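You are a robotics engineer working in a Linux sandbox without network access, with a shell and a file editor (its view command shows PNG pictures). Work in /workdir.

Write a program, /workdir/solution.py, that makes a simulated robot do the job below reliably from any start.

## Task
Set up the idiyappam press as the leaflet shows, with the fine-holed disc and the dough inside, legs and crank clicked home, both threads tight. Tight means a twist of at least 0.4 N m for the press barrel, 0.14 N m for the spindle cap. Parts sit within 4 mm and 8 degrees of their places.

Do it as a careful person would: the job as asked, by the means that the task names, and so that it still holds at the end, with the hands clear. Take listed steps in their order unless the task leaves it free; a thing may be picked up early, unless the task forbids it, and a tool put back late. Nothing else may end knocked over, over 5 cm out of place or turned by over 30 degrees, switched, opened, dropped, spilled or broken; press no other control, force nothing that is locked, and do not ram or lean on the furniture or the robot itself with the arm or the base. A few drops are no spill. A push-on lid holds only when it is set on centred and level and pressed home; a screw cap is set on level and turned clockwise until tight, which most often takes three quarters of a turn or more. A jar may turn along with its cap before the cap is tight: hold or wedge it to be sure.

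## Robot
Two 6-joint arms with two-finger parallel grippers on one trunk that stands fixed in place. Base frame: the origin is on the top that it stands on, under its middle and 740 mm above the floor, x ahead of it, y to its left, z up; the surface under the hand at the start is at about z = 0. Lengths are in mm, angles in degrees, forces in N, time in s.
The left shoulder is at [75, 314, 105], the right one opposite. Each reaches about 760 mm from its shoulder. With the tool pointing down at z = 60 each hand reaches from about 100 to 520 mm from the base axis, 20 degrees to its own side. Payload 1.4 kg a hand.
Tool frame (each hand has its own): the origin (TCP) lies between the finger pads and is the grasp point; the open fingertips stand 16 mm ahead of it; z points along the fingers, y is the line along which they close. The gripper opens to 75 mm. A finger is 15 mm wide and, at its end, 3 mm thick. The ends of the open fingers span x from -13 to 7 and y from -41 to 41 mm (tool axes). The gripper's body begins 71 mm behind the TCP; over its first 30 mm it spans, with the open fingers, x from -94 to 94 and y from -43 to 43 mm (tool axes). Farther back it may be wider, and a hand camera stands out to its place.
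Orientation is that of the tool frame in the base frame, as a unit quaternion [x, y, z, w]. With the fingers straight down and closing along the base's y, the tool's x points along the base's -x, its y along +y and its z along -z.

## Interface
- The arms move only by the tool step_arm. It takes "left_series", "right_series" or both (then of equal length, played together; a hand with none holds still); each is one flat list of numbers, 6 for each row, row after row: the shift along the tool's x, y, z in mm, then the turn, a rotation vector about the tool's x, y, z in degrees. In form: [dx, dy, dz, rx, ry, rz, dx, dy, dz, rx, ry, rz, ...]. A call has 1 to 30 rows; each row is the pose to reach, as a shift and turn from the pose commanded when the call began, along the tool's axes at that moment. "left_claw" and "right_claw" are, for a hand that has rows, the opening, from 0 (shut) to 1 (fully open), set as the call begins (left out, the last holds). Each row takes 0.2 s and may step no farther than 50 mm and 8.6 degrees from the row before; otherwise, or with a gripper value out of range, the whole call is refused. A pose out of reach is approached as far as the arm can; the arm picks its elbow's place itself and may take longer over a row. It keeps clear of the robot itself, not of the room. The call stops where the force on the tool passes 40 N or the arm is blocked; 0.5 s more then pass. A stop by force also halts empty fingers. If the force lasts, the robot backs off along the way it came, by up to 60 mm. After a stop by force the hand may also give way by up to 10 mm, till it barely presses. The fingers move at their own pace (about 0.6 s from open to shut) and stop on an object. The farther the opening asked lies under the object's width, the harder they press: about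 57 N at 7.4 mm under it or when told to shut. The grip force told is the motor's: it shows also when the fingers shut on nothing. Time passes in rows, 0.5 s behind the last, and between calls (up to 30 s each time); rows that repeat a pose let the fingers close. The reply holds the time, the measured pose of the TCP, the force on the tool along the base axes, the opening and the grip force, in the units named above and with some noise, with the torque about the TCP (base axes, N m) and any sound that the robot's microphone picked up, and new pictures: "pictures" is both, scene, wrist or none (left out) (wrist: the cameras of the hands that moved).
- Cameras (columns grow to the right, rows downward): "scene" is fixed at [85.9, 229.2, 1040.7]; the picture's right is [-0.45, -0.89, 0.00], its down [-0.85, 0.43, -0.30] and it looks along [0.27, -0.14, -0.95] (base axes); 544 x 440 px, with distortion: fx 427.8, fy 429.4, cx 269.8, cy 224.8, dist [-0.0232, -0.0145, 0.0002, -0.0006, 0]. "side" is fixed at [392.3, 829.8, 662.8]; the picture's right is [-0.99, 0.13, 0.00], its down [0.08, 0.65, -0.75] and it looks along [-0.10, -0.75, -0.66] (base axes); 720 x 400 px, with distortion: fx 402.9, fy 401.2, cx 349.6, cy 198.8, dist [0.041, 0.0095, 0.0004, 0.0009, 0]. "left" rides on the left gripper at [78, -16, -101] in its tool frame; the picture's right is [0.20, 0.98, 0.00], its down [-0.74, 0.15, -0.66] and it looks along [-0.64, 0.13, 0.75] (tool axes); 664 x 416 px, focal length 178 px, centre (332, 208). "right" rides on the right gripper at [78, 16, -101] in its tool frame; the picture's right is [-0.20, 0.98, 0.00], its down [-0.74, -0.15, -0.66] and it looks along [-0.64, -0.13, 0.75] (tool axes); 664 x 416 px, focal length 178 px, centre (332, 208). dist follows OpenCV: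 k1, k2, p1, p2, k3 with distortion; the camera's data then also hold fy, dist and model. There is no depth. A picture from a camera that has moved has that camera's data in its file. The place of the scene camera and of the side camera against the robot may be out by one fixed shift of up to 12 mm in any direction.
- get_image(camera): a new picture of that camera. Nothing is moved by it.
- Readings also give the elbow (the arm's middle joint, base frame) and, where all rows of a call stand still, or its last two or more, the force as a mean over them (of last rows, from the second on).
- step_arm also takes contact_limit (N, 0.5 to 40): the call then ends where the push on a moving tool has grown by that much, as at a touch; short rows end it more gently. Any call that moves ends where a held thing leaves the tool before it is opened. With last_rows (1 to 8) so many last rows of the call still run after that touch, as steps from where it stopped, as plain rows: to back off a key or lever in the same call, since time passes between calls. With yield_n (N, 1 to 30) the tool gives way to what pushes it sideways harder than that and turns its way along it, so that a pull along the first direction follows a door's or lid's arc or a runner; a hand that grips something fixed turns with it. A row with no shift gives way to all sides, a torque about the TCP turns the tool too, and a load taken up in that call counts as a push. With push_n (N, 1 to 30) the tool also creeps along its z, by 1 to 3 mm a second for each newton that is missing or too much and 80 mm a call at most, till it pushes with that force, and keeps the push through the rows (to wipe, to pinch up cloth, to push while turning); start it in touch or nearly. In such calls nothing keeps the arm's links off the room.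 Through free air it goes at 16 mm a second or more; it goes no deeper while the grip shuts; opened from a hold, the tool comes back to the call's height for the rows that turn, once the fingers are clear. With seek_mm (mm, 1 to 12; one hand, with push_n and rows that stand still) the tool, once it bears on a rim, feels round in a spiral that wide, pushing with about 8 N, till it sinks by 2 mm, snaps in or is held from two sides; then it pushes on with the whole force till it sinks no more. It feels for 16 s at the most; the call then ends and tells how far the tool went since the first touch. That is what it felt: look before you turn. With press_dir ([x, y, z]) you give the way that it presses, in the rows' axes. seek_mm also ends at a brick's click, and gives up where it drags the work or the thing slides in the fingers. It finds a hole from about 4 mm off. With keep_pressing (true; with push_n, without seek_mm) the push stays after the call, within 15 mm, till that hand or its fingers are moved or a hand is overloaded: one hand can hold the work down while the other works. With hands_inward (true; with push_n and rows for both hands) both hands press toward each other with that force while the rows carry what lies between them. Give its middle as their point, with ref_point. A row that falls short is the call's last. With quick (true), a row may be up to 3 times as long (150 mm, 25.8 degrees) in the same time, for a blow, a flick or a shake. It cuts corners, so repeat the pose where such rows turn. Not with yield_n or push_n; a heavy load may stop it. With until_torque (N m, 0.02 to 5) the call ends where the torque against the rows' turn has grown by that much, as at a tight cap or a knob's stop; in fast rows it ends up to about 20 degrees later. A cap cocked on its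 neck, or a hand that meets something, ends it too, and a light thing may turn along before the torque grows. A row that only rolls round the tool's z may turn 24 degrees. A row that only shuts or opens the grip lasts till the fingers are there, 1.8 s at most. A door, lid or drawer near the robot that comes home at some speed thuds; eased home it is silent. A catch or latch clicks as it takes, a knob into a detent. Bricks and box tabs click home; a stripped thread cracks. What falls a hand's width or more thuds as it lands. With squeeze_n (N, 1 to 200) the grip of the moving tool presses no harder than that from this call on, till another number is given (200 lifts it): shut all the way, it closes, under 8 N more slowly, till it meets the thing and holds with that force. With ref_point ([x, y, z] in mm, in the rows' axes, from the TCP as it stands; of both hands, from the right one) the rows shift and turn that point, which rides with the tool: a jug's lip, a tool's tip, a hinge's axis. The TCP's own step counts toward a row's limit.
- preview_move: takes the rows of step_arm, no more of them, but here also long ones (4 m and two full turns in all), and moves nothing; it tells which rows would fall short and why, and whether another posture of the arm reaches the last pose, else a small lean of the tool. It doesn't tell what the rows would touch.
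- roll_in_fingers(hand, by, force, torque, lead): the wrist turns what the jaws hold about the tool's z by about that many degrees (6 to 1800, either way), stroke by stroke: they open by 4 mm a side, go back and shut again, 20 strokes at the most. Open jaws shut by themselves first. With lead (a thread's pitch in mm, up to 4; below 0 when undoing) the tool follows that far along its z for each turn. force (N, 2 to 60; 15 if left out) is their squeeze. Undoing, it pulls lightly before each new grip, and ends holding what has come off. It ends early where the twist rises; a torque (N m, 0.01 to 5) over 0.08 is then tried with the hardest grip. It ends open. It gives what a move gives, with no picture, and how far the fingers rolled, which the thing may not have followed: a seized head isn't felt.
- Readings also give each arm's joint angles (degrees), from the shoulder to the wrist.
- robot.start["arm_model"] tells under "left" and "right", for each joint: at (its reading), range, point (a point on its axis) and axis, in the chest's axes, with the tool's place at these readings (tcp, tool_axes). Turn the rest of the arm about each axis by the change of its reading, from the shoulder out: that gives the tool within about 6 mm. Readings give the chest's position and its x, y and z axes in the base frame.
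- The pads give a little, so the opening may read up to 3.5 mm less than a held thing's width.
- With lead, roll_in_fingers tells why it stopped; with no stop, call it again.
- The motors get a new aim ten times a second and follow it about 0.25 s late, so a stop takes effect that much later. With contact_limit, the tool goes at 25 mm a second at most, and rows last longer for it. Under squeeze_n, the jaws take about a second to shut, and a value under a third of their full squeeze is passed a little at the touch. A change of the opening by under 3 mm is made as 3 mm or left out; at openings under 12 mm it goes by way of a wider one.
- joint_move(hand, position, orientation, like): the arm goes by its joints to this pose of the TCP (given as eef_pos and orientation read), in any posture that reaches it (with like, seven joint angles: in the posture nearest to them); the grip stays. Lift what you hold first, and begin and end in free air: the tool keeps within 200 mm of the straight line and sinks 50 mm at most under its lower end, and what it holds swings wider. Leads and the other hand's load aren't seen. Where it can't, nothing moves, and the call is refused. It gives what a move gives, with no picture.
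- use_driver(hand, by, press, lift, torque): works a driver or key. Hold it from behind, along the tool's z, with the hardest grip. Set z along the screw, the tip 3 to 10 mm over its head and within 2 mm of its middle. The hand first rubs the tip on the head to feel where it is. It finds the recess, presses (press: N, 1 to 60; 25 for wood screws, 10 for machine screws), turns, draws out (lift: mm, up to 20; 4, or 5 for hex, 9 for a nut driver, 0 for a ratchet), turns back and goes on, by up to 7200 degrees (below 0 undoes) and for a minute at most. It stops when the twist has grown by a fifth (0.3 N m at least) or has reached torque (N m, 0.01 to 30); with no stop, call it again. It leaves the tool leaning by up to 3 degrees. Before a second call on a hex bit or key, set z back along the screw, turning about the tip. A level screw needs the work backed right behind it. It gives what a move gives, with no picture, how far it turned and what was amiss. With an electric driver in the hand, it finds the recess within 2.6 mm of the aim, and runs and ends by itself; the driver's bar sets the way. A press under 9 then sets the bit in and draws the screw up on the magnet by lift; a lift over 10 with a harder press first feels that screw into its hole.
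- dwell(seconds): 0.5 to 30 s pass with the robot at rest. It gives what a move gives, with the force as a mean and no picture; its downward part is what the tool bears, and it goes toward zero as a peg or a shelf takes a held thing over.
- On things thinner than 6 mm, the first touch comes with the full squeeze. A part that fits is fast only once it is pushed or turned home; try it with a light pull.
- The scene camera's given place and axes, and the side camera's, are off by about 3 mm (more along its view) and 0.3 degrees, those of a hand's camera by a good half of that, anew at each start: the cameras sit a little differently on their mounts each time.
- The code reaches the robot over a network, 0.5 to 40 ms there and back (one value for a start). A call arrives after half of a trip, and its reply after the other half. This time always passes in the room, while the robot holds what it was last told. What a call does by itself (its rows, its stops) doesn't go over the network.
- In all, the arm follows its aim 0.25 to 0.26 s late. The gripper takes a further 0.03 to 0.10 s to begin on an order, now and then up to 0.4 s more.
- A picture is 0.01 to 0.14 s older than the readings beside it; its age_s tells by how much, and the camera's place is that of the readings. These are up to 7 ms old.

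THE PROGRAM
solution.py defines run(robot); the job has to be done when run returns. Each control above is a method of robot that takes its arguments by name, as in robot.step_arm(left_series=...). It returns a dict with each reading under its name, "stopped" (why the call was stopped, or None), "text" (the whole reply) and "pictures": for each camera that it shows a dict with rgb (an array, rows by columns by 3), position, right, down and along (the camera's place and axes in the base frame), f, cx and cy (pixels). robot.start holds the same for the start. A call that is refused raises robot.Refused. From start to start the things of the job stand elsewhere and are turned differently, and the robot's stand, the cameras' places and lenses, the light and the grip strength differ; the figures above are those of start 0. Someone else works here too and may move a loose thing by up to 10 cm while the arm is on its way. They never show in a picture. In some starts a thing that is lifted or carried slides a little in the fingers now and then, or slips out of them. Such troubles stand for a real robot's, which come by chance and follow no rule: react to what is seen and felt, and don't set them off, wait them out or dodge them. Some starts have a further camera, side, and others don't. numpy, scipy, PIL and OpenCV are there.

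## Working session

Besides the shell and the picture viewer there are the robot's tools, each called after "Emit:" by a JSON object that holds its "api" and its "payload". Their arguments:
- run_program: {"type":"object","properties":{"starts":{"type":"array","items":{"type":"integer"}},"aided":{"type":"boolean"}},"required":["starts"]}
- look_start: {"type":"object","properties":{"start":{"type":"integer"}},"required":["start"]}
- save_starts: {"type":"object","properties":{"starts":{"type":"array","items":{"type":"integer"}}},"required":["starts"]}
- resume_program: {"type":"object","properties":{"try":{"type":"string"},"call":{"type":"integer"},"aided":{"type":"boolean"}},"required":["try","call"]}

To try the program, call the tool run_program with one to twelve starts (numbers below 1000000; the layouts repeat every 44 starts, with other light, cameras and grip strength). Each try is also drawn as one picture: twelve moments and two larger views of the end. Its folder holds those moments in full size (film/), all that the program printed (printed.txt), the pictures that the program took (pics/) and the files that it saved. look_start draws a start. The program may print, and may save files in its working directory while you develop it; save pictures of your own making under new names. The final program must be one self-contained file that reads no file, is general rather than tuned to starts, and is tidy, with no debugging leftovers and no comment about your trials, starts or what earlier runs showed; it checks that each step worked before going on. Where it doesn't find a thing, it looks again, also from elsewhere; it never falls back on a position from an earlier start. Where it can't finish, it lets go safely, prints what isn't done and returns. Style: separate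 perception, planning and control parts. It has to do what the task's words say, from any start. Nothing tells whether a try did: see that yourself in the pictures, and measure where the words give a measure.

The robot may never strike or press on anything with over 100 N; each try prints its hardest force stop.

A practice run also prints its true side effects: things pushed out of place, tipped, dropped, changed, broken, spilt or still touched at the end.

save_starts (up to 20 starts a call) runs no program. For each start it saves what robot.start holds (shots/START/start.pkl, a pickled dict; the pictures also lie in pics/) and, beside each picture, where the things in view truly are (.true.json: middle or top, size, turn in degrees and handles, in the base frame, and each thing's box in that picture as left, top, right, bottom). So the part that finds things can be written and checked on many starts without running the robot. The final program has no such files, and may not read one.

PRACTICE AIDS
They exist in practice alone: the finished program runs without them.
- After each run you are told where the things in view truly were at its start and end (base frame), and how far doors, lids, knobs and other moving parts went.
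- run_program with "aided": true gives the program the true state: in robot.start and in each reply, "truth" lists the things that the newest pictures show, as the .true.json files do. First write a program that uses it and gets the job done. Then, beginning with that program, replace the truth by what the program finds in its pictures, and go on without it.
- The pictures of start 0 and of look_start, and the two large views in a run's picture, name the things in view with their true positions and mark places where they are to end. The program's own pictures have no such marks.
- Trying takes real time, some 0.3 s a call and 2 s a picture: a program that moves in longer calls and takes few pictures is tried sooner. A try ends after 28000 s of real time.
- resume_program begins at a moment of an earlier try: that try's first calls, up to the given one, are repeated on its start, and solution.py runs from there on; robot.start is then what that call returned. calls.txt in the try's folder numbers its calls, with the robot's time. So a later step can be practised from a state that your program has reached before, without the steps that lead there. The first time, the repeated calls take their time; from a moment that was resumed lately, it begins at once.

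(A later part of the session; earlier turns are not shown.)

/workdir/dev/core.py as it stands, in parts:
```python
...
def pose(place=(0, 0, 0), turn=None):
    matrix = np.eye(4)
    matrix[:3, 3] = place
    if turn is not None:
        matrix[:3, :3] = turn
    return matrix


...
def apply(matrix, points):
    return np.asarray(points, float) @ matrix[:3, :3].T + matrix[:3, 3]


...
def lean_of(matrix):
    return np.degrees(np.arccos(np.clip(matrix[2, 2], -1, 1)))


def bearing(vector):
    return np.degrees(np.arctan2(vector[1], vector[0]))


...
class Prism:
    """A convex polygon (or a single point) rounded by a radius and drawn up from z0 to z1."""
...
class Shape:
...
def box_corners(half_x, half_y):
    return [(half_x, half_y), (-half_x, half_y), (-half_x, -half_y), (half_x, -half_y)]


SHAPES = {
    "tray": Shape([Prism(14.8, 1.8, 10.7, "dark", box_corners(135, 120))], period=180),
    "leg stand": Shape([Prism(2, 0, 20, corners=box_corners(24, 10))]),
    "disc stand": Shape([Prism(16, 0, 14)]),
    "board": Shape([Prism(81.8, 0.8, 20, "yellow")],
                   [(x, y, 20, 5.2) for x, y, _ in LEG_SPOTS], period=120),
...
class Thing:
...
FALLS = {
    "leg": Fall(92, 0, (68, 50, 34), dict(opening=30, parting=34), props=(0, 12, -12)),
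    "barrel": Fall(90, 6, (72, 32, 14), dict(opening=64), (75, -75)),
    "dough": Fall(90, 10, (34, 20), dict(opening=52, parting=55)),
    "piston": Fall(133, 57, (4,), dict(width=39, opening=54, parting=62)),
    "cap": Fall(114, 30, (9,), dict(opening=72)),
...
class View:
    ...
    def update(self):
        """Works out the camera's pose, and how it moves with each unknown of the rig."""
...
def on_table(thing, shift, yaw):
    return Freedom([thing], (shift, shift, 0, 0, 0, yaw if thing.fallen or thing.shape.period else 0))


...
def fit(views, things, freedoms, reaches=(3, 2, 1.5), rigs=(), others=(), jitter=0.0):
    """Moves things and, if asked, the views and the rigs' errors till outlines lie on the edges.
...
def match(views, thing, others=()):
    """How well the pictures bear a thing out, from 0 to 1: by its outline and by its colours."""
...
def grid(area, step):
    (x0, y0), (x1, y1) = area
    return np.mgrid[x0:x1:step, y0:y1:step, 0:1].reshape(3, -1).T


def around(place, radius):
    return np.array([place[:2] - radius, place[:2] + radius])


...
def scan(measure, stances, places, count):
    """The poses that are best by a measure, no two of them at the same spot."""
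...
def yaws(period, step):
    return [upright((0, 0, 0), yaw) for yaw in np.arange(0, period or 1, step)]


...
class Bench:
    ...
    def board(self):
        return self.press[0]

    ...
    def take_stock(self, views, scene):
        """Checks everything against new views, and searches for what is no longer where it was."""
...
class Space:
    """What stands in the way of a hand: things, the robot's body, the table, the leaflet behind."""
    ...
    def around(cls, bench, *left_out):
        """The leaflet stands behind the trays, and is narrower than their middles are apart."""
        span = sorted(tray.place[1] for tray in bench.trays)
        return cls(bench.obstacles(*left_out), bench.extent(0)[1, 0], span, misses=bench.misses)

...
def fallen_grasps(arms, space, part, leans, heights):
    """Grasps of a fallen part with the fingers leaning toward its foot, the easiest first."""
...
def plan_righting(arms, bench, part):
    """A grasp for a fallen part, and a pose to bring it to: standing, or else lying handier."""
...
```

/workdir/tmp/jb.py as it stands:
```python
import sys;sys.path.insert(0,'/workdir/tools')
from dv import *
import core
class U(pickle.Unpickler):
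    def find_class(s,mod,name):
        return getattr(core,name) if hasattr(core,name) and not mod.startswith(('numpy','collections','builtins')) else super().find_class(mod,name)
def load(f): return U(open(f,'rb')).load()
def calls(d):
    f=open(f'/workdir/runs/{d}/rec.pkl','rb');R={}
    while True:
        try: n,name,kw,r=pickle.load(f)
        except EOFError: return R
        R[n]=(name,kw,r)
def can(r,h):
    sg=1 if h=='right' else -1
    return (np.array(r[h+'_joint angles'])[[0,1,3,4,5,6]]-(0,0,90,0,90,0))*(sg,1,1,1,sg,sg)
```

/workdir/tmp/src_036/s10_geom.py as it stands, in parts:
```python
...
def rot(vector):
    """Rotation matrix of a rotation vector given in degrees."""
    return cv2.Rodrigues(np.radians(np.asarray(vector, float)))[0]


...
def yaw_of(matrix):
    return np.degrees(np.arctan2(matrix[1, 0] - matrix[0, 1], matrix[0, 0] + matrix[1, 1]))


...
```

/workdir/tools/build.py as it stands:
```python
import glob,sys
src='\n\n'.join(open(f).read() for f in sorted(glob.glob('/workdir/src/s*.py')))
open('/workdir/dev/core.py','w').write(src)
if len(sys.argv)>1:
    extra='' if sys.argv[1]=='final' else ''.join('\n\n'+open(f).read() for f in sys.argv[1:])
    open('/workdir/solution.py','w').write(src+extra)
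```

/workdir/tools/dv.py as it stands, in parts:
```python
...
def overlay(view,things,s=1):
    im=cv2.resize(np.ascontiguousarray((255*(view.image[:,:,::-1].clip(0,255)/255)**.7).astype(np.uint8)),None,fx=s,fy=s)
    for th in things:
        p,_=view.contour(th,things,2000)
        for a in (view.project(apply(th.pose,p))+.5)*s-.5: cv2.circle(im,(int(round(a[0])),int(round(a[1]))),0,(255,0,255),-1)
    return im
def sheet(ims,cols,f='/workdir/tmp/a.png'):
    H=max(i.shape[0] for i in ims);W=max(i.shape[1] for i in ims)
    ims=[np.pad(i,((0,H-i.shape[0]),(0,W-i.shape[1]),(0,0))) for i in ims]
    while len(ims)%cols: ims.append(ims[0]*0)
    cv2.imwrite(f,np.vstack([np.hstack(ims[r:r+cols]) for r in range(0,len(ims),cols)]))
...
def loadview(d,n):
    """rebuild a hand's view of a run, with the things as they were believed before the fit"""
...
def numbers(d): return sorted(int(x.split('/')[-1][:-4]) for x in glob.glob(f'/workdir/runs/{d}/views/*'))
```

Emit:
{"api": "run_program", "payload": {"starts": [314,315,316,317,318,319,320,321], "aided": true}}

```text
start 314: the program ran to its end; ended at 1279 s after 492 calls; force stops 0; side effects: none; picture: runs/038_start314/film.png
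truly, at the start (base frame, mm): round press board middle [271.0, 129.0, 10.0], turned -90.0 degrees; noodle dish middle [230.0, 497.0, 14.0], turned -86.0 degrees; three-cornered bracket middle [245.0, 345.0, 15.0], turned -86.0 degrees; fine-holed disc middle [200.0, -143.0, 16.0], turned -81.0 degrees; rice dough roll middle [275.0, -41.0, 31.0], turned -81.0 degrees; brass piston middle [282.0, -119.0, 16.0], turned -81.0 degrees; press leg middle [366.0, 526.0, 54.0], turned -86.0 degrees; press leg middle [370.0, 471.0, 54.0], turned -86.0 degrees; press leg middle [373.0, 416.0, 54.0], turned -86.0 degrees; press barrel middle [363.0, -52.0, 44.0], turned -81.0 degrees; spindle cap middle [381.0, -164.0, 39.0], turned -81.0 degrees; press crank middle [299.0, -225.0, 23.0], turned -81.0 degrees; dark tray middle [275.0, 415.0, 10.0], turned -86.0 degrees; dark tray middle [292.0, -148.0, 7.0], turned -81.0 degrees; slotted disc middle [212.0, -222.0, 16.0], turned -81.0 degrees; star-holed disc middle [187.0, -64.0, 16.0], turned -81.0 degrees
truly, at the end (base frame, mm): round press board middle [271.0, 128.0, 10.0], turned -90.0 degrees; noodle dish middle [230.0, 497.0, 14.0], turned -86.0 degrees; three-cornered bracket middle [245.0, 345.0, 15.0], turned -86.0 degrees; fine-holed disc middle [200.0, -143.0, 16.0], turned -81.0 degrees; rice dough roll middle [275.0, -41.0, 31.0], turned -81.0 degrees; brass piston middle [282.0, -119.0, 16.0], turned -81.0 degrees; press leg middle [361.0, 522.0, 67.0], turned -86.0 degrees; press leg middle [333.0, 129.0, 54.0], turned -148.0 degrees; press leg middle [240.0, 75.0, 54.0], turned 143.0 degrees; press barrel middle [363.0, -52.0, 44.0], turned -81.0 degrees; spindle cap middle [381.0, -164.0, 39.0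], turned -81.0 degrees; press crank middle [299.0, -225.0, 23.0], turned -81.0 degrees; dark tray middle [275.0, 415.0, 10.0], turned -86.0 degrees; slotted disc middle [212.0, -222.0, 16.0], turned -81.0 degrees
DROP 58 [360.8 511.5  46.9]
Setback (set in leg 1): dropped on purpose
DROP 128 [369.2 405.8  47.7]
Setback (set in leg 2): dropped on purpose
TIPPED 158 press leg [426.0, 424.0, 15.0] 104
Setback (set in leg 2): the leg had fallen over
TIPPED 218 press leg [156.0, 66.0, 8.0] 92
Setback (set in leg 3): the leg is not to be found
Setback (set in leg 3): the leg is not to be found
Setback (set in leg 3): the leg is not to be found
Setback (set in leg 3): the leg is not to be found
Setback (set in leg 3): the leg is not to be found
Setback (set in leg 3): the leg is not to be found
Setback (set in leg 3): the leg is not to be found
Setback (set in leg 3): the leg is not to be found
Not done: set in leg 3

start 315: the program ran to its end; ended at 879 s after 417 calls; force stops 0; side effects: none; picture: runs/038_start315/film.png
truly, at the start (base frame, mm): round press board middle [357.0, 170.0, 10.0], turned -90.0 degrees; noodle dish middle [287.0, 530.0, 14.0], turned -81.0 degrees; three-cornered bracket middle [317.0, 380.0, 15.0], turned -81.0 degrees; fine-holed disc middle [263.0, -79.0, 16.0], turned -94.0 degrees; rice dough roll middle [359.0, 2.0, 31.0], turned -94.0 degrees; brass piston middle [349.0, -75.0, 16.0], turned -94.0 degrees; press leg middle [420.0, 572.0, 54.0], turned -81.0 degrees; press leg middle [429.0, 518.0, 54.0], turned -81.0 degrees; press leg middle [438.0, 463.0, 54.0], turned -81.0 degrees; press barrel middle [442.0, -28.0, 44.0], turned -94.0 degrees; spindle cap middle [434.0, -142.0, 39.0], turned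 -94.0 degrees; press crank middle [341.0, -182.0, 23.0], turned -94.0 degrees; slotted disc middle [257.0, -159.0, 16.0], turned -94.0 degrees; dark tray middle [351.0, -106.0, 7.0], turned -94.0 degrees; dark tray middle [340.0, 452.0, 10.0], turned -81.0 degrees; star-holed disc middle [269.0, 1.0, 16.0], turned -94.0 degrees
truly, at the end (base frame, mm): round press board middle [357.0, 170.0, 10.0], turned -90.0 degrees; noodle dish middle [287.0, 530.0, 14.0], turned -81.0 degrees; three-cornered bracket middle [317.0, 380.0, 15.0], turned -81.0 degrees; fine-holed disc middle [263.0, -79.0, 16.0], turned -94.0 degrees; rice dough roll middle [359.0, 2.0, 31.0], turned -94.0 degrees; brass piston middle [349.0, -75.0, 16.0], turned -94.0 degrees; press leg middle [419.0, 170.0, 54.0], turned -152.0 degrees; press leg middle [326.0, 224.0, 54.0], turned -127.0 degrees; press leg middle [490.0, 470.0, 15.0], turned 136.0 degrees; press barrel middle [442.0, -28.0, 44.0], turned -94.0 degrees; spindle cap middle [434.0, -142.0, 39.0], turned -94.0 degrees; press crank middle [341.0, -182.0, 23.0], turned -94.0 degrees; dark tray middle [340.0, 452.0, 10.0], turned -81.0 degrees
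DROP 60 [424.1 563.7  57.1]
Setback (set in leg 1): dropped on purpose
DROP 128 [433.3 508.9  56.4]
Setback (set in leg 2): dropped on purpose
DROP 196 [436.  452.3  48.3]
Setback (set in leg 3): dropped on purpose
TIPPED 227 press leg [490.0, 470.0, 15.0] 104
Setback (set in leg 3): no arm can stand the leg up
TIPPED 259 press leg [490.0, 470.0, 15.0] 104
Setback (set in leg 3): no arm can stand the leg up
TIPPED 296 press leg [490.0, 470.0, 15.0] 104
Setback (set in leg 3): no arm can stand the leg up
TIPPED 320 press leg [490.0, 470.0, 15.0] 104
Setback (set in leg 3): no arm can stand the leg up
TIPPED 348 press leg [490.0, 470.0, 15.0] 104
Setback (set in leg 3): no arm can stand the leg up
TIPPED 380 press leg [490.0, 470.0, 15.0] 104
Setback (set in leg 3): no arm can stand the leg up
TIPPED 417 press leg [490.0, 470.0, 15.0] 104
Setback (set in leg 3): no arm can stand the leg up
Not done: set in leg 3

start 316: the program ran to its end; ended at 1032 s after 524 calls; force stops 0; side effects: none; picture: runs/038_start316/film.png
truly, at the start (base frame, mm): round press board middle [364.0, 67.0, 10.0], turned -100.0 degrees; noodle dish middle [278.0, 442.0, 14.0], turned -91.0 degrees; three-cornered bracket middle [281.0, 289.0, 15.0], turned -91.0 degrees; fine-holed disc middle [274.0, -188.0, 16.0], turned -91.0 degrees; rice dough roll middle [366.0, -102.0, 31.0], turned -91.0 degrees; brass piston middle [359.0, -180.0, 16.0], turned -91.0 degrees; press leg middle [417.0, 459.0, 54.0], turned -91.0 degrees; press leg middle [416.0, 404.0, 54.0], turned -91.0 degrees; press leg middle [415.0, 349.0, 54.0], turned -91.0 degrees; press barrel middle [450.0, -128.0, 44.0], turned -91.0 degrees; spindle cap middle [448.0, -241.0, 39.0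], turned -91.0 degrees; press crank middle [357.0, -287.0, 23.0], turned -91.0 degrees; dark tray middle [317.0, 356.0, 10.0], turned -91.0 degrees; dark tray middle [363.0, -210.0, 7.0], turned -91.0 degrees; slotted disc middle [272.0, -268.0, 16.0], turned -91.0 degrees; star-holed disc middle [275.0, -108.0, 16.0], turned -91.0 degrees
truly, at the end (base frame, mm): round press board middle [363.0, 67.0, 10.0], turned -100.0 degrees; noodle dish middle [278.0, 442.0, 14.0], turned -91.0 degrees; three-cornered bracket middle [281.0, 289.0, 15.0], turned -91.0 degrees; fine-holed disc middle [274.0, -188.0, 16.0], turned -91.0 degrees; rice dough roll middle [366.0, -102.0, 31.0], turned -91.0 degrees; brass piston middle [359.0, -180.0, 16.0], turned -91.0 degrees; press leg middle [323.0, 20.0, 54.0], turned -107.0 degrees; press leg middle [342.0, 125.0, 54.0], turned -136.0 degrees; press leg middle [424.0, 56.0, 54.0], turned -133.0 degrees; press barrel middle [450.0, -128.0, 44.0], turned -91.0 degrees; spindle cap middle [448.0, -241.0, 39.0], turned -91.0 degrees; press crank middle [357.0, -287.0, 23.0], turned -91.0 degrees; dark tray middle [317.0, 357.0, 10.0], turned -91.0 degrees; slotted disc middle [272.0, -268.0, 16.0], turned -91.0 degrees
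DROP 60 [413.9 353.8  47.8]
Setback (set in leg 1): dropped on purpose
DROP 126 [412.9 408.8  50.8]
Setback (set in leg 2): dropped on purpose
DROP 192 [408.5 460.5  48.5]
Setback (set in leg 3): dropped on purpose
Setback (set in leg 3): the leg is not to be found
Setback (set in leg 3): the leg is not to be found
SLID? 310 leg [-6.1 -0.3 13.6] 1
SLID? 313 leg [-5.6 -0.4 13.3] 0
SLID? 326 leg [-5.9 -0.2 13.9] 1
SLID? 329 leg [-4.7 -0.1 12.8] 4
SLID? 342 leg [-5.2  0.1 14. ] 1
SLID? 345 leg [-4.6 -0.1 13.1] 4
SLID? 358 leg [-5.9  0.3 14. ] 0
SLID? 361 leg [-5.3 -0.3 13.7] 3
SLID? 374 leg [-5.6 -0.2 13.6] 3
SLID? 377 leg [-5.7  0.3 13.2] 1
SLID? 390 leg [-5.7 -0.4 13.4] 1
SLID? 393 leg [-4.4 -0.1 13.1] 4
Setback (set in leg 3): the leg does not go in
TIPPED 444 press leg [465.0, 467.0, 16.0] 105
Setback (set in leg 3): the leg had fallen over
TIPPED 498 press leg [232.0, 22.0, 8.0] 92
The press is set up.

start 317: the program ran to its end; ended at 879 s after 415 calls; force stops 0; side effects: none; picture: runs/038_start317/film.png
truly, at the start (base frame, mm): round press board middle [311.0, -114.0, 10.0], turned -85.0 degrees; noodle dish middle [301.0, 244.0, 14.0], turned -93.0 degrees; three-cornered bracket middle [300.0, 91.0, 15.0], turned -93.0 degrees; fine-holed disc middle [257.0, -369.0, 16.0], turned -98.0 degrees; rice dough roll middle [358.0, -294.0, 31.0], turned -98.0 degrees; brass piston middle [343.0, -370.0, 16.0], turned -98.0 degrees; press leg middle [440.0, 258.0, 54.0], turned -93.0 degrees; press leg middle [437.0, 203.0, 54.0], turned -93.0 degrees; press leg middle [435.0, 149.0, 54.0], turned -93.0 degrees; press barrel middle [439.0, -329.0, 44.0], turned -98.0 degrees; spindle cap middle [423.0, -442.0, 39.0], turned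 -98.0 degrees; press crank middle [328.0, -477.0, 23.0], turned -98.0 degrees; star-holed disc middle [268.0, -289.0, 16.0], turned -98.0 degrees; dark tray middle [343.0, -401.0, 7.0], turned -98.0 degrees; dark tray middle [337.0, 158.0, 10.0], turned -93.0 degrees; slotted disc middle [246.0, -448.0, 16.0], turned -98.0 degrees
truly, at the end (base frame, mm): round press board middle [311.0, -113.0, 10.0], turned -85.0 degrees; noodle dish middle [302.0, 245.0, 14.0], turned -93.0 degrees; three-cornered bracket middle [300.0, 92.0, 15.0], turned -93.0 degrees; fine-holed disc middle [257.0, -369.0, 16.0], turned -98.0 degrees; rice dough roll middle [358.0, -294.0, 31.0], turned -98.0 degrees; brass piston middle [343.0, -370.0, 16.0], turned -98.0 degrees; press leg middle [285.0, -170.0, 54.0], turned -143.0 degrees; press leg middle [373.0, -108.0, 54.0], turned -130.0 degrees; press leg middle [487.0, 154.0, 15.0], turned -143.0 degrees; press barrel middle [439.0, -329.0, 44.0], turned -98.0 degrees; spindle cap middle [423.0, -442.0, 39.0], turned -98.0 degrees; press crank middle [328.0, -477.0, 23.0], turned -98.0 degrees; slotted disc middle [246.0, -448.0, 16.0], turned -98.0 degrees; dark tray middle [343.0, -401.0, 7.0], turned -98.0 degrees; star-holed disc middle [268.0, -289.0, 16.0], turned -98.0 degrees
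DROP 60 [431.3 135.6  44.3]
Setback (set in leg 1): dropped on purpose
TIPPED 90 press leg [487.0, 154.0, 15.0] 104
DROP 128 [442.5 246.8  45.7]
Setback (set in leg 2): dropped on purpose
TIPPED 158 press leg [488.0, 154.0, 15.0] 104
Setback (set in leg 3): no arm can stand the leg up
TIPPED 233 press leg [487.0, 154.0, 15.0] 104
Setback (set in leg 3): no arm can stand the leg up
TIPPED 264 press leg [487.0, 154.0, 15.0] 104
Setback (set in leg 3): no arm can stand the leg up
TIPPED 299 press leg [487.0, 154.0, 15.0] 104
Setback (set in leg 3): no arm can stand the leg up
TIPPED 322 press leg [487.0, 154.0, 15.0] 104
Setback (set in leg 3): no arm can stand the leg up
TIPPED 349 press leg [487.0, 154.0, 15.0] 104
Setback (set in leg 3): no arm can stand the leg up
TIPPED 380 press leg [487.0, 154.0, 15.0] 104
Setback (set in leg 3): no arm can stand the leg up
TIPPED 415 press leg [487.0, 154.0, 15.0] 104
Setback (set in leg 3): no arm can stand the leg up
Not done: set in leg 3

start 318: the program ran to its end; ended at 597 s after 294 calls; force stops 0; side effects: none; picture: runs/038_start318/film.png
truly, at the start (base frame, mm): round press board middle [323.0, -145.0, 10.0], turned -90.0 degrees; noodle dish middle [294.0, 252.0, 14.0], turned -92.0 degrees; three-cornered bracket middle [293.0, 99.0, 15.0], turned -92.0 degrees; fine-holed disc middle [244.0, -385.0, 16.0], turned -97.0 degrees; rice dough roll middle [344.0, -310.0, 31.0], turned -97.0 degrees; brass piston middle [329.0, -386.0, 16.0], turned -97.0 degrees; press leg middle [432.0, 267.0, 54.0], turned -92.0 degrees; press leg middle [430.0, 212.0, 54.0], turned -92.0 degrees; press leg middle [428.0, 157.0, 54.0], turned -92.0 degrees; press barrel middle [425.0, -344.0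, 44.0], turned -97.0 degrees; spindle cap middle [411.0, -457.0, 39.0], turned -97.0 degrees; press crank middle [316.0, -493.0, 23.0], turned -97.0 degrees; dark tray middle [330.0, 165.0, 10.0], turned -92.0 degrees; star-holed disc middle [254.0, -306.0, 16.0], turned -97.0 degrees; dark tray middle [331.0, -417.0, 7.0], turned -97.0 degrees; press leaflet middle [603.0, -166.0, 133.0], turned -91.0 degrees
truly, at the end (base frame, mm): round press board middle [323.0, -145.0, 10.0], turned -90.0 degrees; noodle dish middle [292.0, 253.0, 14.0], turned -92.0 degrees; three-cornered bracket middle [293.0, 99.0, 15.0], turned -92.0 degrees; fine-holed disc middle [244.0, -385.0, 16.0], turned -97.0 degrees; rice dough roll middle [344.0, -310.0, 31.0], turned -97.0 degrees; brass piston middle [329.0, -386.0, 16.0], turned -97.0 degrees; press leg middle [292.0, -91.0, 54.0], turned -147.0 degrees; press leg middle [292.0, -199.0, 54.0], turned 51.0 degrees; press leg middle [385.0, -145.0, 54.0], turned -136.0 degrees; press barrel middle [425.0, -344.0, 44.0], turned -97.0 degrees; spindle cap middle [411.0, -457.0, 39.0], turned -97.0 degrees; press crank middle [316.0, -493.0, 23.0], turned -97.0 degrees; slotted disc middle [234.0, -465.0, 16.0], turned -97.0 degrees; dark tray middle [331.0, -417.0, 7.0], turned -97.0 degrees; star-holed disc middle [254.0, -306.0, 16.0], turned -97.0 degrees
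DROP 58 [426.1 165.2  42.5]
Setback (set in leg 1): dropped on purpose
DROP 127 [432.5 217.1  52.1]
Setback (set in leg 2): dropped on purpose
TIPPED 158 press leg [376.0, 215.0, 17.0] 101
Setback (set in leg 2): the leg had fallen over
TIPPED 215 press leg [413.0, -48.0, 8.0] 92
The press is set up.

start 319: the program ran to its end; ended at 1034 s after 543 calls; force stops 0; side effects: none; picture: runs/038_start319/film.png
truly, at the start (base frame, mm): round press board middle [308.0, 152.0, 10.0], turned -95.0 degrees; noodle dish middle [317.0, 532.0, 14.0], turned -99.0 degrees; three-cornered bracket middle [297.0, 381.0, 15.0], turned -99.0 degrees; fine-holed disc middle [276.0, -89.0, 16.0], turned -91.0 degrees; rice dough roll middle [367.0, -2.0, 31.0], turned -91.0 degrees; brass piston middle [361.0, -80.0, 16.0], turned -91.0 degrees; press leg middle [456.0, 530.0, 54.0], turned -99.0 degrees; press leg middle [447.0, 475.0, 54.0], turned -99.0 degrees; press leg middle [438.0, 421.0, 54.0], turned -99.0 degrees; press barrel middle [452.0, -27.0, 44.0], turned -91.0 degrees; spindle cap middle [450.0, -141.0, 39.0], turned -91.0 degrees; press crank middle [359.0, -187.0, 23.0], turned -91.0 degrees; slotted disc middle [274.0, -169.0, 16.0], turned -91.0 degrees; dark tray middle [365.0, -110.0, 7.0], turned -91.0 degrees; dark tray middle [342.0, 442.0, 10.0], turned -99.0 degrees; star-holed disc middle [277.0, -9.0, 16.0], turned -91.0 degrees
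truly, at the end (base frame, mm): round press board middle [310.0, 151.0, 10.0], turned -96.0 degrees; noodle dish middle [317.0, 532.0, 14.0], turned -99.0 degrees; three-cornered bracket middle [297.0, 381.0, 15.0], turned -99.0 degrees; fine-holed disc middle [276.0, -89.0, 16.0], turned -91.0 degrees; rice dough roll middle [338.0, 8.0, 31.0], turned -93.0 degrees; brass piston middle [361.0, -80.0, 16.0], turned -91.0 degrees; press leg middle [274.0, 100.0, 54.0], turned -6.0 degrees; press leg middle [285.0, 207.0, 54.0], turned -15.0 degrees; press leg middle [372.0, 145.0, 54.0], turned -143.0 degrees; press barrel middle [452.0, -27.0, 44.0], turned -91.0 degrees; spindle cap middle [450.0, -141.0, 39.0], turned -91.0 degrees; press crank middle [359.0, -187.0, 23.0], turned -91.0 degrees; dark tray middle [342.0, 442.0, 10.0], turned -99.0 degrees; slotted disc middle [274.0, -169.0, 16.0], turned -91.0 degrees
DROP 58 [437.  420.9  58.9]
Setback (set in leg 1): dropped on purpose
DROP 126 [449.9 476.   59.4]
Setback (set in leg 2): dropped on purpose
TIPPED 157 press leg [393.0, 476.0, 17.0] 101
SLID? 169 leg [-1.1 -0.3  5.1] 3
SLID? 172 leg [-1.1 -0.2  4.6] 2
SLID? 186 leg [-0.3 -0.9  4.6] 10
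SLID? 203 leg [-1.6 -0.6  4.6] 4
SLID? 206 leg [-0.4 -1.5  4.8] 8
SLID? 218 leg [-1.4 -0.6  4.4] 7
SLID? 221 leg [-1.4 -0.8  5.1] 6
SLID? 238 leg [ 0.6 -0.2  4.6] 12
SLID? 255 leg [-1.2 -1.2  5.7] 1
SLID? 258 leg [ 0.2 -0.7  4.8] 8
Setback (set in leg 2): the leg does not go in
TIPPED 318 press leg [396.0, 478.0, 18.0] 101
Setback (set in leg 2): the leg had fallen over
TIPPED 381 press leg [147.0, -85.0, 8.0] 92
DROP 420 [452.2 526.7  50.4]
Setback (set in leg 3): dropped on purpose
TIPPED 452 press leg [505.0, 536.0, 16.0] 104
Setback (set in leg 3): the leg had fallen over
TIPPED 514 press leg [150.0, -85.0, 8.0] 92
The press is set up.

start 320: the program ran to its end; ended at 858 s after 343 calls; force stops 0; side effects: none; picture: runs/038_start320/film.png
truly, at the start (base frame, mm): round press board middle [319.0, -146.0, 10.0], turned -90.0 degrees; noodle dish middle [319.0, 211.0, 14.0], turned -92.0 degrees; three-cornered bracket middle [319.0, 58.0, 15.0], turned -92.0 degrees; fine-holed disc middle [240.0, -385.0, 16.0], turned -93.0 degrees; rice dough roll middle [334.0, -301.0, 31.0], turned -93.0 degrees; brass piston middle [325.0, -379.0, 16.0], turned -93.0 degrees; press leg middle [457.0, 226.0, 54.0], turned -92.0 degrees; press leg middle [456.0, 171.0, 54.0], turned -92.0 degrees; press leg middle [454.0, 116.0, 54.0], turned -92.0 degrees; press barrel middle [418.0, -330.0, 44.0], turned -93.0 degrees; spindle cap middle [412.0, -443.0, 39.0], turned -93.0 degrees; press crank middle [320.0, -486.0, 23.0], turned -93.0 degrees; dark tray middle [328.0, -409.0, 7.0], turned -93.0 degrees; star-holed disc middle [244.0, -305.0, 16.0], turned -93.0 degrees; dark tray middle [356.0, 124.0, 10.0], turned -92.0 degrees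; press leaflet middle [616.0, -152.0, 133.0], turned -91.0 degrees
truly, at the end (base frame, mm): round press board middle [318.0, -145.0, 10.0], turned -89.0 degrees; noodle dish middle [319.0, 211.0, 14.0], turned -92.0 degrees; three-cornered bracket middle [319.0, 58.0, 15.0], turned -92.0 degrees; fine-holed disc middle [240.0, -385.0, 16.0], turned -93.0 degrees; rice dough roll middle [334.0, -301.0, 31.0], turned -93.0 degrees; brass piston middle [325.0, -379.0, 16.0], turned -93.0 degrees; press leg middle [725.0, 179.0, 8.0], turned 148.0 degrees; press leg middle [380.0, -144.0, 54.0], turned -128.0 degrees; press leg middle [501.0, 102.0, 15.0], turned 29.0 degrees; press barrel middle [418.0, -330.0, 44.0], turned -93.0 degrees; spindle cap middle [412.0, -443.0, 39.0], turned -93.0 degrees; press crank middle [320.0, -486.0, 23.0], turned -93.0 degrees; slotted disc middle [236.0, -465.0, 16.0], turned -93.0 degrees; dark tray middle [328.0, -409.0, 7.0], turned -93.0 degrees; star-holed disc middle [244.0, -305.0, 16.0], turned -93.0 degrees
DROP 58 [456.  115.6  43. ]
Setback (set in leg 1): dropped on purpose
TIPPED 88 press leg [501.0, 102.0, 15.0] 104
DROP 127 [459.3 227.7  42.5]
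Setback (set in leg 2): dropped on purpose
TIPPED 157 press leg [725.0, 179.0, 8.0] 92
TIPPED 157 press leg [501.0, 102.0, 15.0] 104
Setback (set in leg 2): no arm can stand the leg up
TIPPED 188 press leg [725.0, 179.0, 8.0] 92
TIPPED 188 press leg [501.0, 102.0, 15.0] 104
Setback (set in leg 2): no arm can stand the leg up
TIPPED 223 press leg [725.0, 179.0, 8.0] 92
TIPPED 223 press leg [501.0, 102.0, 15.0] 104
Setback (set in leg 2): no arm can stand the leg up
TIPPED 246 press leg [725.0, 179.0, 8.0] 92
TIPPED 246 press leg [501.0, 102.0, 15.0] 104
Setback (set in leg 2): no arm can stand the leg up
TIPPED 273 press leg [725.0, 179.0, 8.0] 92
TIPPED 273 press leg [501.0, 102.0, 15.0] 104
Setback (set in leg 2): no arm can stand the leg up
TIPPED 304 press leg [725.0, 179.0, 8.0] 92
TIPPED 304 press leg [501.0, 102.0, 15.0] 104
Setback (set in leg 2): no arm can stand the leg up
TIPPED 343 press leg [725.0, 179.0, 8.0] 92
TIPPED 343 press leg [501.0, 102.0, 15.0] 104
Setback (set in leg 2): no arm can stand the leg up
Not done: set in leg 2, set in leg 3

start 321: the program ran to its end; ended at 992 s after 423 calls; force stops 0; side effects: none; picture: runs/038_start321/film.png
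truly, at the start (base frame, mm): round press board middle [309.0, -125.0, 10.0], turned -88.0 degrees; noodle dish middle [314.0, 216.0, 14.0], turned -90.0 degrees; three-cornered bracket middle [320.0, 63.0, 15.0], turned -90.0 degrees; fine-holed disc middle [235.0, -384.0, 16.0], turned -89.0 degrees; rice dough roll middle [323.0, -294.0, 31.0], turned -89.0 degrees; brass piston middle [320.0, -372.0, 16.0], turned -89.0 degrees; press leg middle [452.0, 236.0, 54.0], turned -90.0 degrees; press leg middle [452.0, 181.0, 54.0], turned -90.0 degrees; press leg middle [452.0, 126.0, 54.0], turned -90.0 degrees; press barrel middle [408.0, -316.0, 44.0], turned -89.0 degrees; spindle cap middle [411.0, -430.0, 39.0], turned -89.0 degrees; press crank middle [322.0, -479.0, 23.0], turned -89.0 degrees; dark tray middle [325.0, -402.0, 7.0], turned -89.0 degrees; star-holed disc middle [233.0, -304.0, 16.0], turned -89.0 degrees; dark tray middle [354.0, 131.0, 10.0], turned -90.0 degrees; slotted disc middle [237.0, -464.0, 16.0], turned -89.0 degrees
truly, at the end (base frame, mm): round press board middle [309.0, -125.0, 10.0], turned -88.0 degrees; noodle dish middle [314.0, 216.0, 14.0], turned -90.0 degrees; three-cornered bracket middle [320.0, 63.0, 15.0], turned -90.0 degrees; fine-holed disc middle [235.0, -384.0, 16.0], turned -89.0 degrees; rice dough roll middle [323.0, -294.0, 31.0], turned -89.0 degrees; brass piston middle [320.0, -372.0, 16.0], turned -89.0 degrees; press leg middle [275.0, -73.0, 54.0], turned 53.0 degrees; press leg middle [370.0, -123.0, 54.0], turned -127.0 degrees; press leg middle [280.0, -180.0, 54.0], turned -43.0 degrees; press barrel middle [408.0, -316.0, 44.0], turned -89.0 degrees; spindle cap middle [411.0, -430.0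, 39.0], turned -89.0 degrees; press crank middle [322.0, -479.0, 23.0], turned -89.0 degrees; slotted disc middle [237.0, -464.0, 16.0], turned -89.0 degrees; dark tray middle [325.0, -402.0, 7.0], turned -89.0 degrees; star-holed disc middle [233.0, -304.0, 16.0], turned -89.0 degrees
DROP 59 [447.1 242.1  39.1]
Setback (set in leg 1): dropped on purpose
TIPPED 90 press leg [501.0, 228.0, 16.0] 105
Setback (set in leg 2): the leg has been moved
TIPPED 150 press leg [506.0, 249.0, 15.0] 104
DROP 160 [450.2 137.   40.1]
Setback (set in leg 2): dropped on purpose
TIPPED 195 press leg [506.0, 249.0, 15.0] 104
TIPPED 195 press leg [473.0, 80.0, 25.0] 99
Setback (set in leg 2): the leg is not where it was
TIPPED 236 press leg [506.0, 249.0, 15.0] 104
TIPPED 236 press leg [473.0, 80.0, 25.0] 99
Setback (set in leg 2): the leg is not where it was
TIPPED 264 press leg [506.0, 249.0, 15.0] 104
TIPPED 264 press leg [473.0, 80.0, 25.0] 99
Setback (set in leg 2): the leg had fallen over
TIPPED 319 press leg [506.0, 249.0, 15.0] 104
TIPPED 319 press leg [147.0, 70.0, 8.0] 92
Setback (set in leg 3): the leg had fallen over
TIPPED 394 press leg [152.0, 98.0, 8.0] 92
The press is set up.
```

```bash
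cd /workdir; cat > tmp/h10.py <<'E'
import sys;sys.path.insert(0,'tmp')
from jb import *
import dv
for f in sys.argv[1:]:
    b,V,T,S=load(f);b.take_stock(V,S)
    n,j,_=load(f.rsplit('/',1)[0]+'/step0.pkl');j.bench=b
    pickle.dump((j,V,T,S),open('tmp/L_'+f.split('/')[1][-3:]+'_'+f.split('stock')[1],'wb'))
    print(f,[(apply(x.pose,(0,0,47)).round(),round(lean_of(x.pose)),round(bearing(x.pose[:3,2])),round(match(V,x,b.things),2)) for x in b.loose if x.kind=='leg'])
E
export OMP_NUM_THREADS=1; python tools/build.py; python tmp/h10.py runs/038_start315/stock227.pkl runs/038_start317/stock233.pkl runs/038_start320/stock188.pkl
cat > tmp/h11.py <<'E'
import sys;sys.path.insert(0,'tmp')
from jb import *
for f in sys.argv[1:]:
    j,V,T,S=load(f);b=j.bench
    for x in b.loose:
        if not x.fallen: continue
        space=Space.around(b,x);print(f,x.place,'back',space.back,np.array(space.span),'board',b.board.place)
        fall=FALLS[x.kind]
        G=fallen_grasps(j.arms,space,x,sorted(range(-42,43,6),key=abs),fall.heights)
        print(len(G),[(g.arm.name,g.how.height,round(g.heading),g.tilt) for g in G[:8]])
        try: g,e=plan_righting(j.arms,b,x);print('  plan',g.arm.name,g.how.height,round(g.heading),g.tilt,e.place,round(lean_of(e.pose)))
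        except Setback as s: print('  ',s)
E
python tmp/h11.py tmp/L_*
```

```text
runs/038_start315/stock227.pkl [(array([493., 463.,  15.]), 104, 30, 0.44)]
runs/038_start317/stock233.pkl [(array([489., 143.,  15.]), 104, 22, 0.45)]
runs/038_start320/stock188.pkl [(array([506., 101.,  15.]), 104, -45, 0.42), (array([492.,  92.,  19.]), 104, -64, 0.37)]
tmp/L_315_227.pkl [453.22 440.23  26.34] back 524.6768163143292 [-114.31  432.68] board [359.04 161.95  -0.  ]
0 []
   no arm can stand the leg up
tmp/L_317_233.pkl [446.75 125.22  26.74] back 490.9571365510591 [-411.95  148.11] board [ 310.4  -124.11   -0.  ]
0 []
   no arm can stand the leg up
tmp/L_320_188.pkl [473.35 133.14  26.74] back 496.8500113917661 [-412.41  122.37] board [ 324.06 -147.53   -0.  ]
0 []
   no arm can stand the leg up
tmp/L_320_188.pkl [471.5  132.49  30.74] back 496.8500113917661 [-412.41  122.37] board [ 324.06 -147.53   -0.  ]
0 []
   no arm can stand the leg up
```

```bash
cd /workdir; cat > tmp/h12.py <<'E'
import glob,pickle,numpy as np,re
L={}
for d in sorted(glob.glob('runs/0[23]*_start*')):
    s=int(d.split('start')[1])%44
    if s in L: continue
    T={}
    for f in sorted(glob.glob(d+'/views/*.pkl'),key=lambda f:int(f.split('/')[-1][:-4]))[:22]:
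        for t in pickle.load(open(f,'rb'))['truth']:
            if t['name'] in('press leaflet','round press board'): T.setdefault(t['name'],t)
            if t['name']=='dark tray': T.setdefault('t%d'%(t['centre'][1]>T.get('round press board',{'centre':[0,0]})['centre'][1]),t)
    if 'press leaflet' in T and 't0' in T and 't1' in T: L[s]=T
for s,T in sorted(L.items()):
    l=T['press leaflet'];b=T['round press board']['centre'];a,c=T['t0']['centre'],T['t1']['centre']
    print(s,l['centre'],l['size'],l['yaw'],'rel board',l['centre'][0]-b[0],l['centre'][1]-b[1],'rel mid',l['centre'][1]-(a[1]+c[1])/2,'half',(c[1]-a[1])/2,'front-trayx',l['centre'][0]-96-max(a[0],c[0]))
E
python tmp/h12.py | sed 's/\.0//g'; python - <<'E'
import cv2,numpy as np
ims=[cv2.imread(f'/workdir/shots/{s}/pics/000_scene.png') for s in (1,3,9,12,14,17)]
cv2.imwrite('/workdir/tmp/a.png',np.vstack([np.hstack(ims[:3]),np.hstack(ims[3:])]))
E
```

```text
0 [619, 62, 133] [420, 193, 265] -90 rel board 259 -12 rel mid -23.5 half 284.5 front-trayx 183
1 [606, 179, 133] [420, 193, 265] -90 rel board 241 18 rel mid 8 half 282 front-trayx 152
2 [609, 142, 133] [420, 193, 265] -89 rel board 278 -26 rel mid -30.5 half 274.5 front-trayx 170
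3 [617, -8, 133] [420, 193, 265] -91 rel board 273 32 rel mid 30 half 265 front-trayx 160
4 [567, 98, 133] [420, 193, 265] -90 rel board 270 -23 rel mid -41 half 288 front-trayx 184
5 [615, -130, 133] [420, 193, 265] -90 rel board 287 -5 rel mid -17.5 half 287.5 front-trayx 160
6 [565, 120, 133] [420, 193, 265] -90 rel board 294 -9 rel mid -13.5 half 281.5 front-trayx 177
7 [618, 200, 133] [420, 193, 265] -89 rel board 261 30 rel mid 27 half 279 front-trayx 171
8 [619, 77, 133] [420, 193, 265] -90 rel board 255 10 rel mid 4 half 283 front-trayx 160
9 [615, -130, 133] [420, 193, 265] -90 rel board 304 -16 rel mid -8.5 half 279.5 front-trayx 176
10 [603, -166, 133] [420, 193, 265] -91 rel board 280 -21 rel mid -40 half 291 front-trayx 176
11 [615, 170, 133] [420, 193, 265] -90 rel board 307 18 rel mid 4 half 276 front-trayx 154
12 [616, -152, 133] [420, 193, 265] -91 rel board 297 -6 rel mid -9.5 half 266.5 front-trayx 164
13 [613, -130, 133] [420, 193, 265] -89 rel board 304 -5 rel mid 5.5 half 266.5 front-trayx 163
14 [615, 70, 133] [420, 193, 265] -90 rel board 283 -24 rel mid -11.5 half 291.5 front-trayx 158
15 [615, 170, 133] [420, 193, 265] -90 rel board 310 6 rel mid -8 half 290 front-trayx 182
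16 [621, -118, 133] [420, 193, 265] -89 rel board 310 -3 rel mid -4.5 half 288.5 front-trayx 177
17 [615, 170, 133] [420, 193, 265] -90 rel board 278 8 rel mid 15 half 273 front-trayx 180
18 [616, 132, 133] [420, 193, 265] -90 rel board 262 -29 rel mid -39.5 half 288.5 front-trayx 163
19 [617, 82, 133] [420, 193, 265] -90 rel board 263 -7 rel mid 7 half 288 front-trayx 186
```

View /workdir/tmp/a.png

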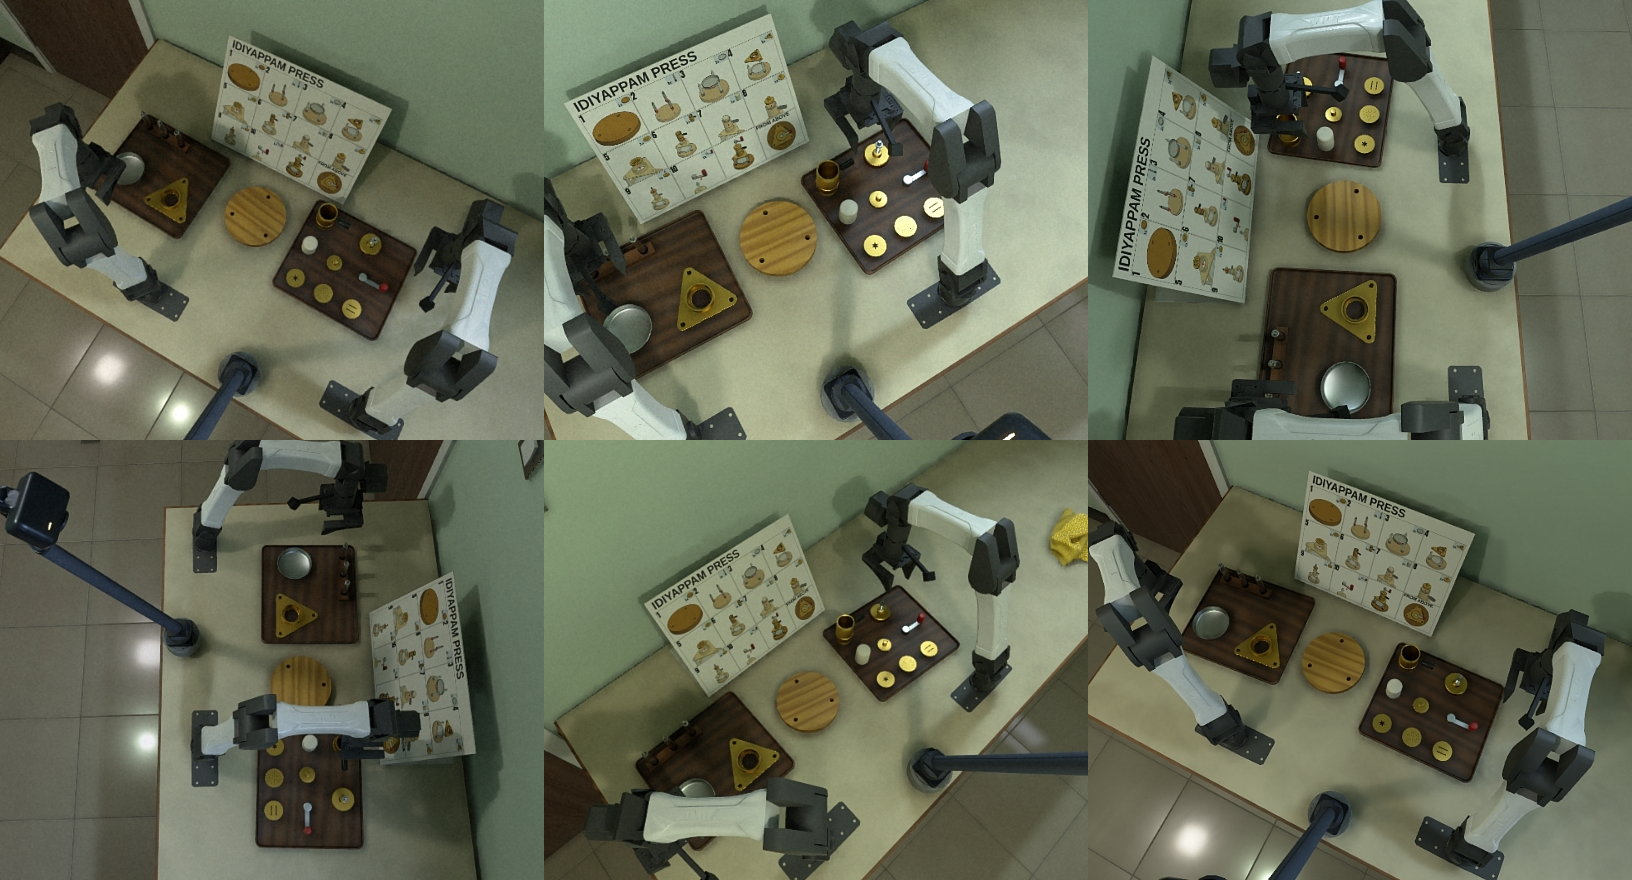

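```bash
cd /workdir; cat src/s10_geom.py | sed -n 1,90p; cat > tmp/h13.py <<'E'
import sys;sys.path.insert(0,'tmp')
from jb import *
import dv
SHAPES['leaflet']=Shape([Prism(1,0,2,'pale',box_corners(160.5,209),frame=pose((95,0,131),rot([0,-54,0])),edges='top crease')],period=360)
def surveyviews(d):
    n,j,_=load(f'runs/{d}/step0.pkl');V=[]
    for k in numbers(d):
        if k<=n:
            v=loadview(d,k);arm=[a for a in j.arms if a.kinematics.base[1]==v.rig.kinematics.base[1]][0];v.rig=arm.rig;v.update();V.append(v)
    return j,V
if __name__=='__main__':
  ims=[]
  for d in sys.argv[1:]:
    j,V=surveyviews(d);b=j.bench;S=b.first_scene
    T={t['name']:t for v in V for t in v.truth};off=b.board.place-np.r_[T['round press board']['centre'][:2],0]
    out=[]
    for views in ([S],[S]+V):
        t0=time.time()
        places=grid(around(b.board.place+(200,0,0),120),5.0)
        spot=scan(functools.partial(likeness,views,SHAPES['leaflet'],1),yaws(0,1),places,1)[0]
        th=Thing('leaflet',spot);fit(views,[th],[on_table(th,8,2)],(4,3,2),others=b.things)
        out+=[(th.place-off-np.array(T['press leaflet']['centre'])+(96.5,0,133))[:2].round(1),round(yaw_of(th.pose)-T['press leaflet']['yaw']-90,1),round(match(views,th,b.things),2),round(time.time()-t0,1),'|']
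    print(d,*out)
    if len(ims)<4: ims+=[overlay(S,[th]),overlay(V[4],[th]),overlay(V[15],[th])]
  sheet(ims,3)
E
export OMP_NUM_THREADS=1; python tmp/h13.py $(ls runs | grep -E "^03[678]")
```

```text
# ======================================================================================
# Geometry and kinematics
# ======================================================================================

UP = np.array([0.0, 0.0, 1.0])


def rot(vector):
    """Rotation matrix of a rotation vector given in degrees."""
    return cv2.Rodrigues(np.radians(np.asarray(vector, float)))[0]


def rotvec(matrix):
    return Rotation.from_matrix(matrix[:3, :3]).as_rotvec(degrees=True)


def pose(place=(0, 0, 0), turn=None):
    matrix = np.eye(4)
    matrix[:3, 3] = place
    if turn is not None:
        matrix[:3, :3] = turn
    return matrix


def upright(place, yaw=0.0):
    return pose(place, rot([0, 0, yaw]))


def inverse(matrix):
    return pose(-matrix[:3, :3].T @ matrix[:3, 3], matrix[:3, :3].T)


def apply(matrix, points):
    return np.asarray(points, float) @ matrix[:3, :3].T + matrix[:3, 3]


def shifted(matrix, shift):
    return pose(shift) @ matrix


def turn_about(pivot, vector):
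    """The motion that turns space about a point."""
    turn = rot(vector)
    return pose(pivot - turn @ pivot, turn)


def yaw_of(matrix):
    return np.degrees(np.arctan2(matrix[1, 0] - matrix[0, 1], matrix[0, 0] + matrix[1, 1]))


def lean_of(matrix):
    return np.degrees(np.arccos(np.clip(matrix[2, 2], -1, 1)))


def bearing(vector):
    return np.degrees(np.arctan2(vector[1], vector[0]))


def polar(radius, angle, z=0.0):
    return np.array([radius * np.cos(np.radians(angle)), radius * np.sin(np.radians(angle)), z])


def wrap(angle, period=360.0):
    return (angle + period / 2) % period - period / 2


def norm(vector):
    return np.linalg.norm(vector, axis=-1)


def tool_turn(heading, tilt):
    """Fingers closing level, leaning from straight down toward the heading by the tilt."""
    return rot([0, 0, heading]) @ rot([0, 180 - tilt, 0])


def heading_of(tool):
    return bearing(tool[:3, 1]) - 90


def tilt_of(tool):
    return bearing((-tool[2, 2], -tool[2, 0]))


class Kinematics:
    """One arm: base yaw, three parallel pitch joints, wrist yaw and wrist roll."""

    SHOULDER, UPPER_ARM, FOREARM, WRIST = (20, 0, 0), (0, 0, 264), (245, 0, 60), (74, 0, 0)
    TCP = np.array([44.0, 0.0, 166.3])
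    FLANGE = rot([0, 90, 0])
    LOW = np.array([-148.0, -88, -66, -88, -88, -118])
036_start320 [-4.7  0.3] 0.5 0.45 0.1 | [  5.8 -15.4] 0.0 0.38 2.2 |
036_start321 [ 2.4 -2.6] -0.2 0.4 0.1 | [ 6.3 -2.3] -0.5 0.37 2.2 |
036_start322 [ 2.9 -2.1] 0.1 0.45 0.1 | [5.5 1.2] 0.3 0.39 2.3 |
036_start323 [-33.9  -0.5] 0.1 0.42 0.1 | [5.5 0.5] 0.2 0.41 2.2 |
036_start324 [ 8.5 -1.4] -1.2 0.42 0.1 | [ 7.2 -3.6] -0.6 0.37 2.4 |
036_start325 [-33.7  -0.4] -0.1 0.44 0.1 | [5.9 1.2] 0.1 0.44 2.4 |
036_start326 [-35.1  -0.9] -0.1 0.38 0.1 | [5.7 6.9] 0.2 0.32 2.3 |
036_start327 [ 2.8 -1.3] -0.1 0.45 0.1 | [ 5.4 -3.6] 0.4 0.35 2.5 |
037_start309 [4.8 2.9] 0.5 0.5 0.1 | [5.2 1.1] 0.4 0.42 2.4 |
037_start310 [-34.3  -2.6] -0.4 0.37 0.1 | [ 6.4 -4.4] -0.9 0.38 2.3 |
037_start311 [ 3.3 -3.4] -0.5 0.35 0.1 | [ 6.7 24.2] 0.1 0.31 2.5 |
037_start312 [1.2 1.1] -0.4 0.31 0.1 | [ 5.6 -2. ] 0.4 0.41 2.4 |
037_start313 [-34.5  -0.3] 0.4 0.46 0.1 | [5.5 1.8] -0.1 0.35 2.4 |
037_start322 [ 2.8 -2. ] 0.1 0.45 0.1 | [  4.  107.6] 0.6 0.31 2.4 |
037_start323 [-33.8  -0.3] 0.0 0.42 0.1 | [ 5.6 -0. ] 0.2 0.41 2.3 |
037_start326 [-35.1  -0.9] -0.1 0.38 0.1 | [5.6 2.1] 0.0 0.34 2.4 |
038_start314 [ 1.3 -0. ] 0.1 0.47 0.1 | [ 5.  -0.3] 0.1 0.38 2.2 |
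038_start315 [-5.1 -2.1] -0.6 0.46 0.1 | [ 5.5 -1.5] -0.2 0.41 2.4 |
038_start316 [2.5 0.1] -0.3 0.41 0.1 | [ 6.1 28.1] 0.1 0.31 2.4 |
038_start317 [-34.3  -3.9] 0.0 0.42 0.1 | [ 5.4 14.3] -0.4 0.31 2.3 |
038_start318 [-4.5 -0.2] 0.3 0.45 0.1 | [ 5.9 -0.5] 0.1 0.41 2.3 |
038_start319 [0.2 1.2] 0.1 0.4 0.1 | [5.1 1.9] 0.5 0.42 2.1 |
038_start320 [-4.7  0.3] 0.5 0.45 0.1 | [5.6 2.4] 0.2 0.39 2.3 |
038_start321 [ 2.4 -2.6] -0.2 0.4 0.1 | [  6.2 -10. ] -0.5 0.4 2.5 |
```

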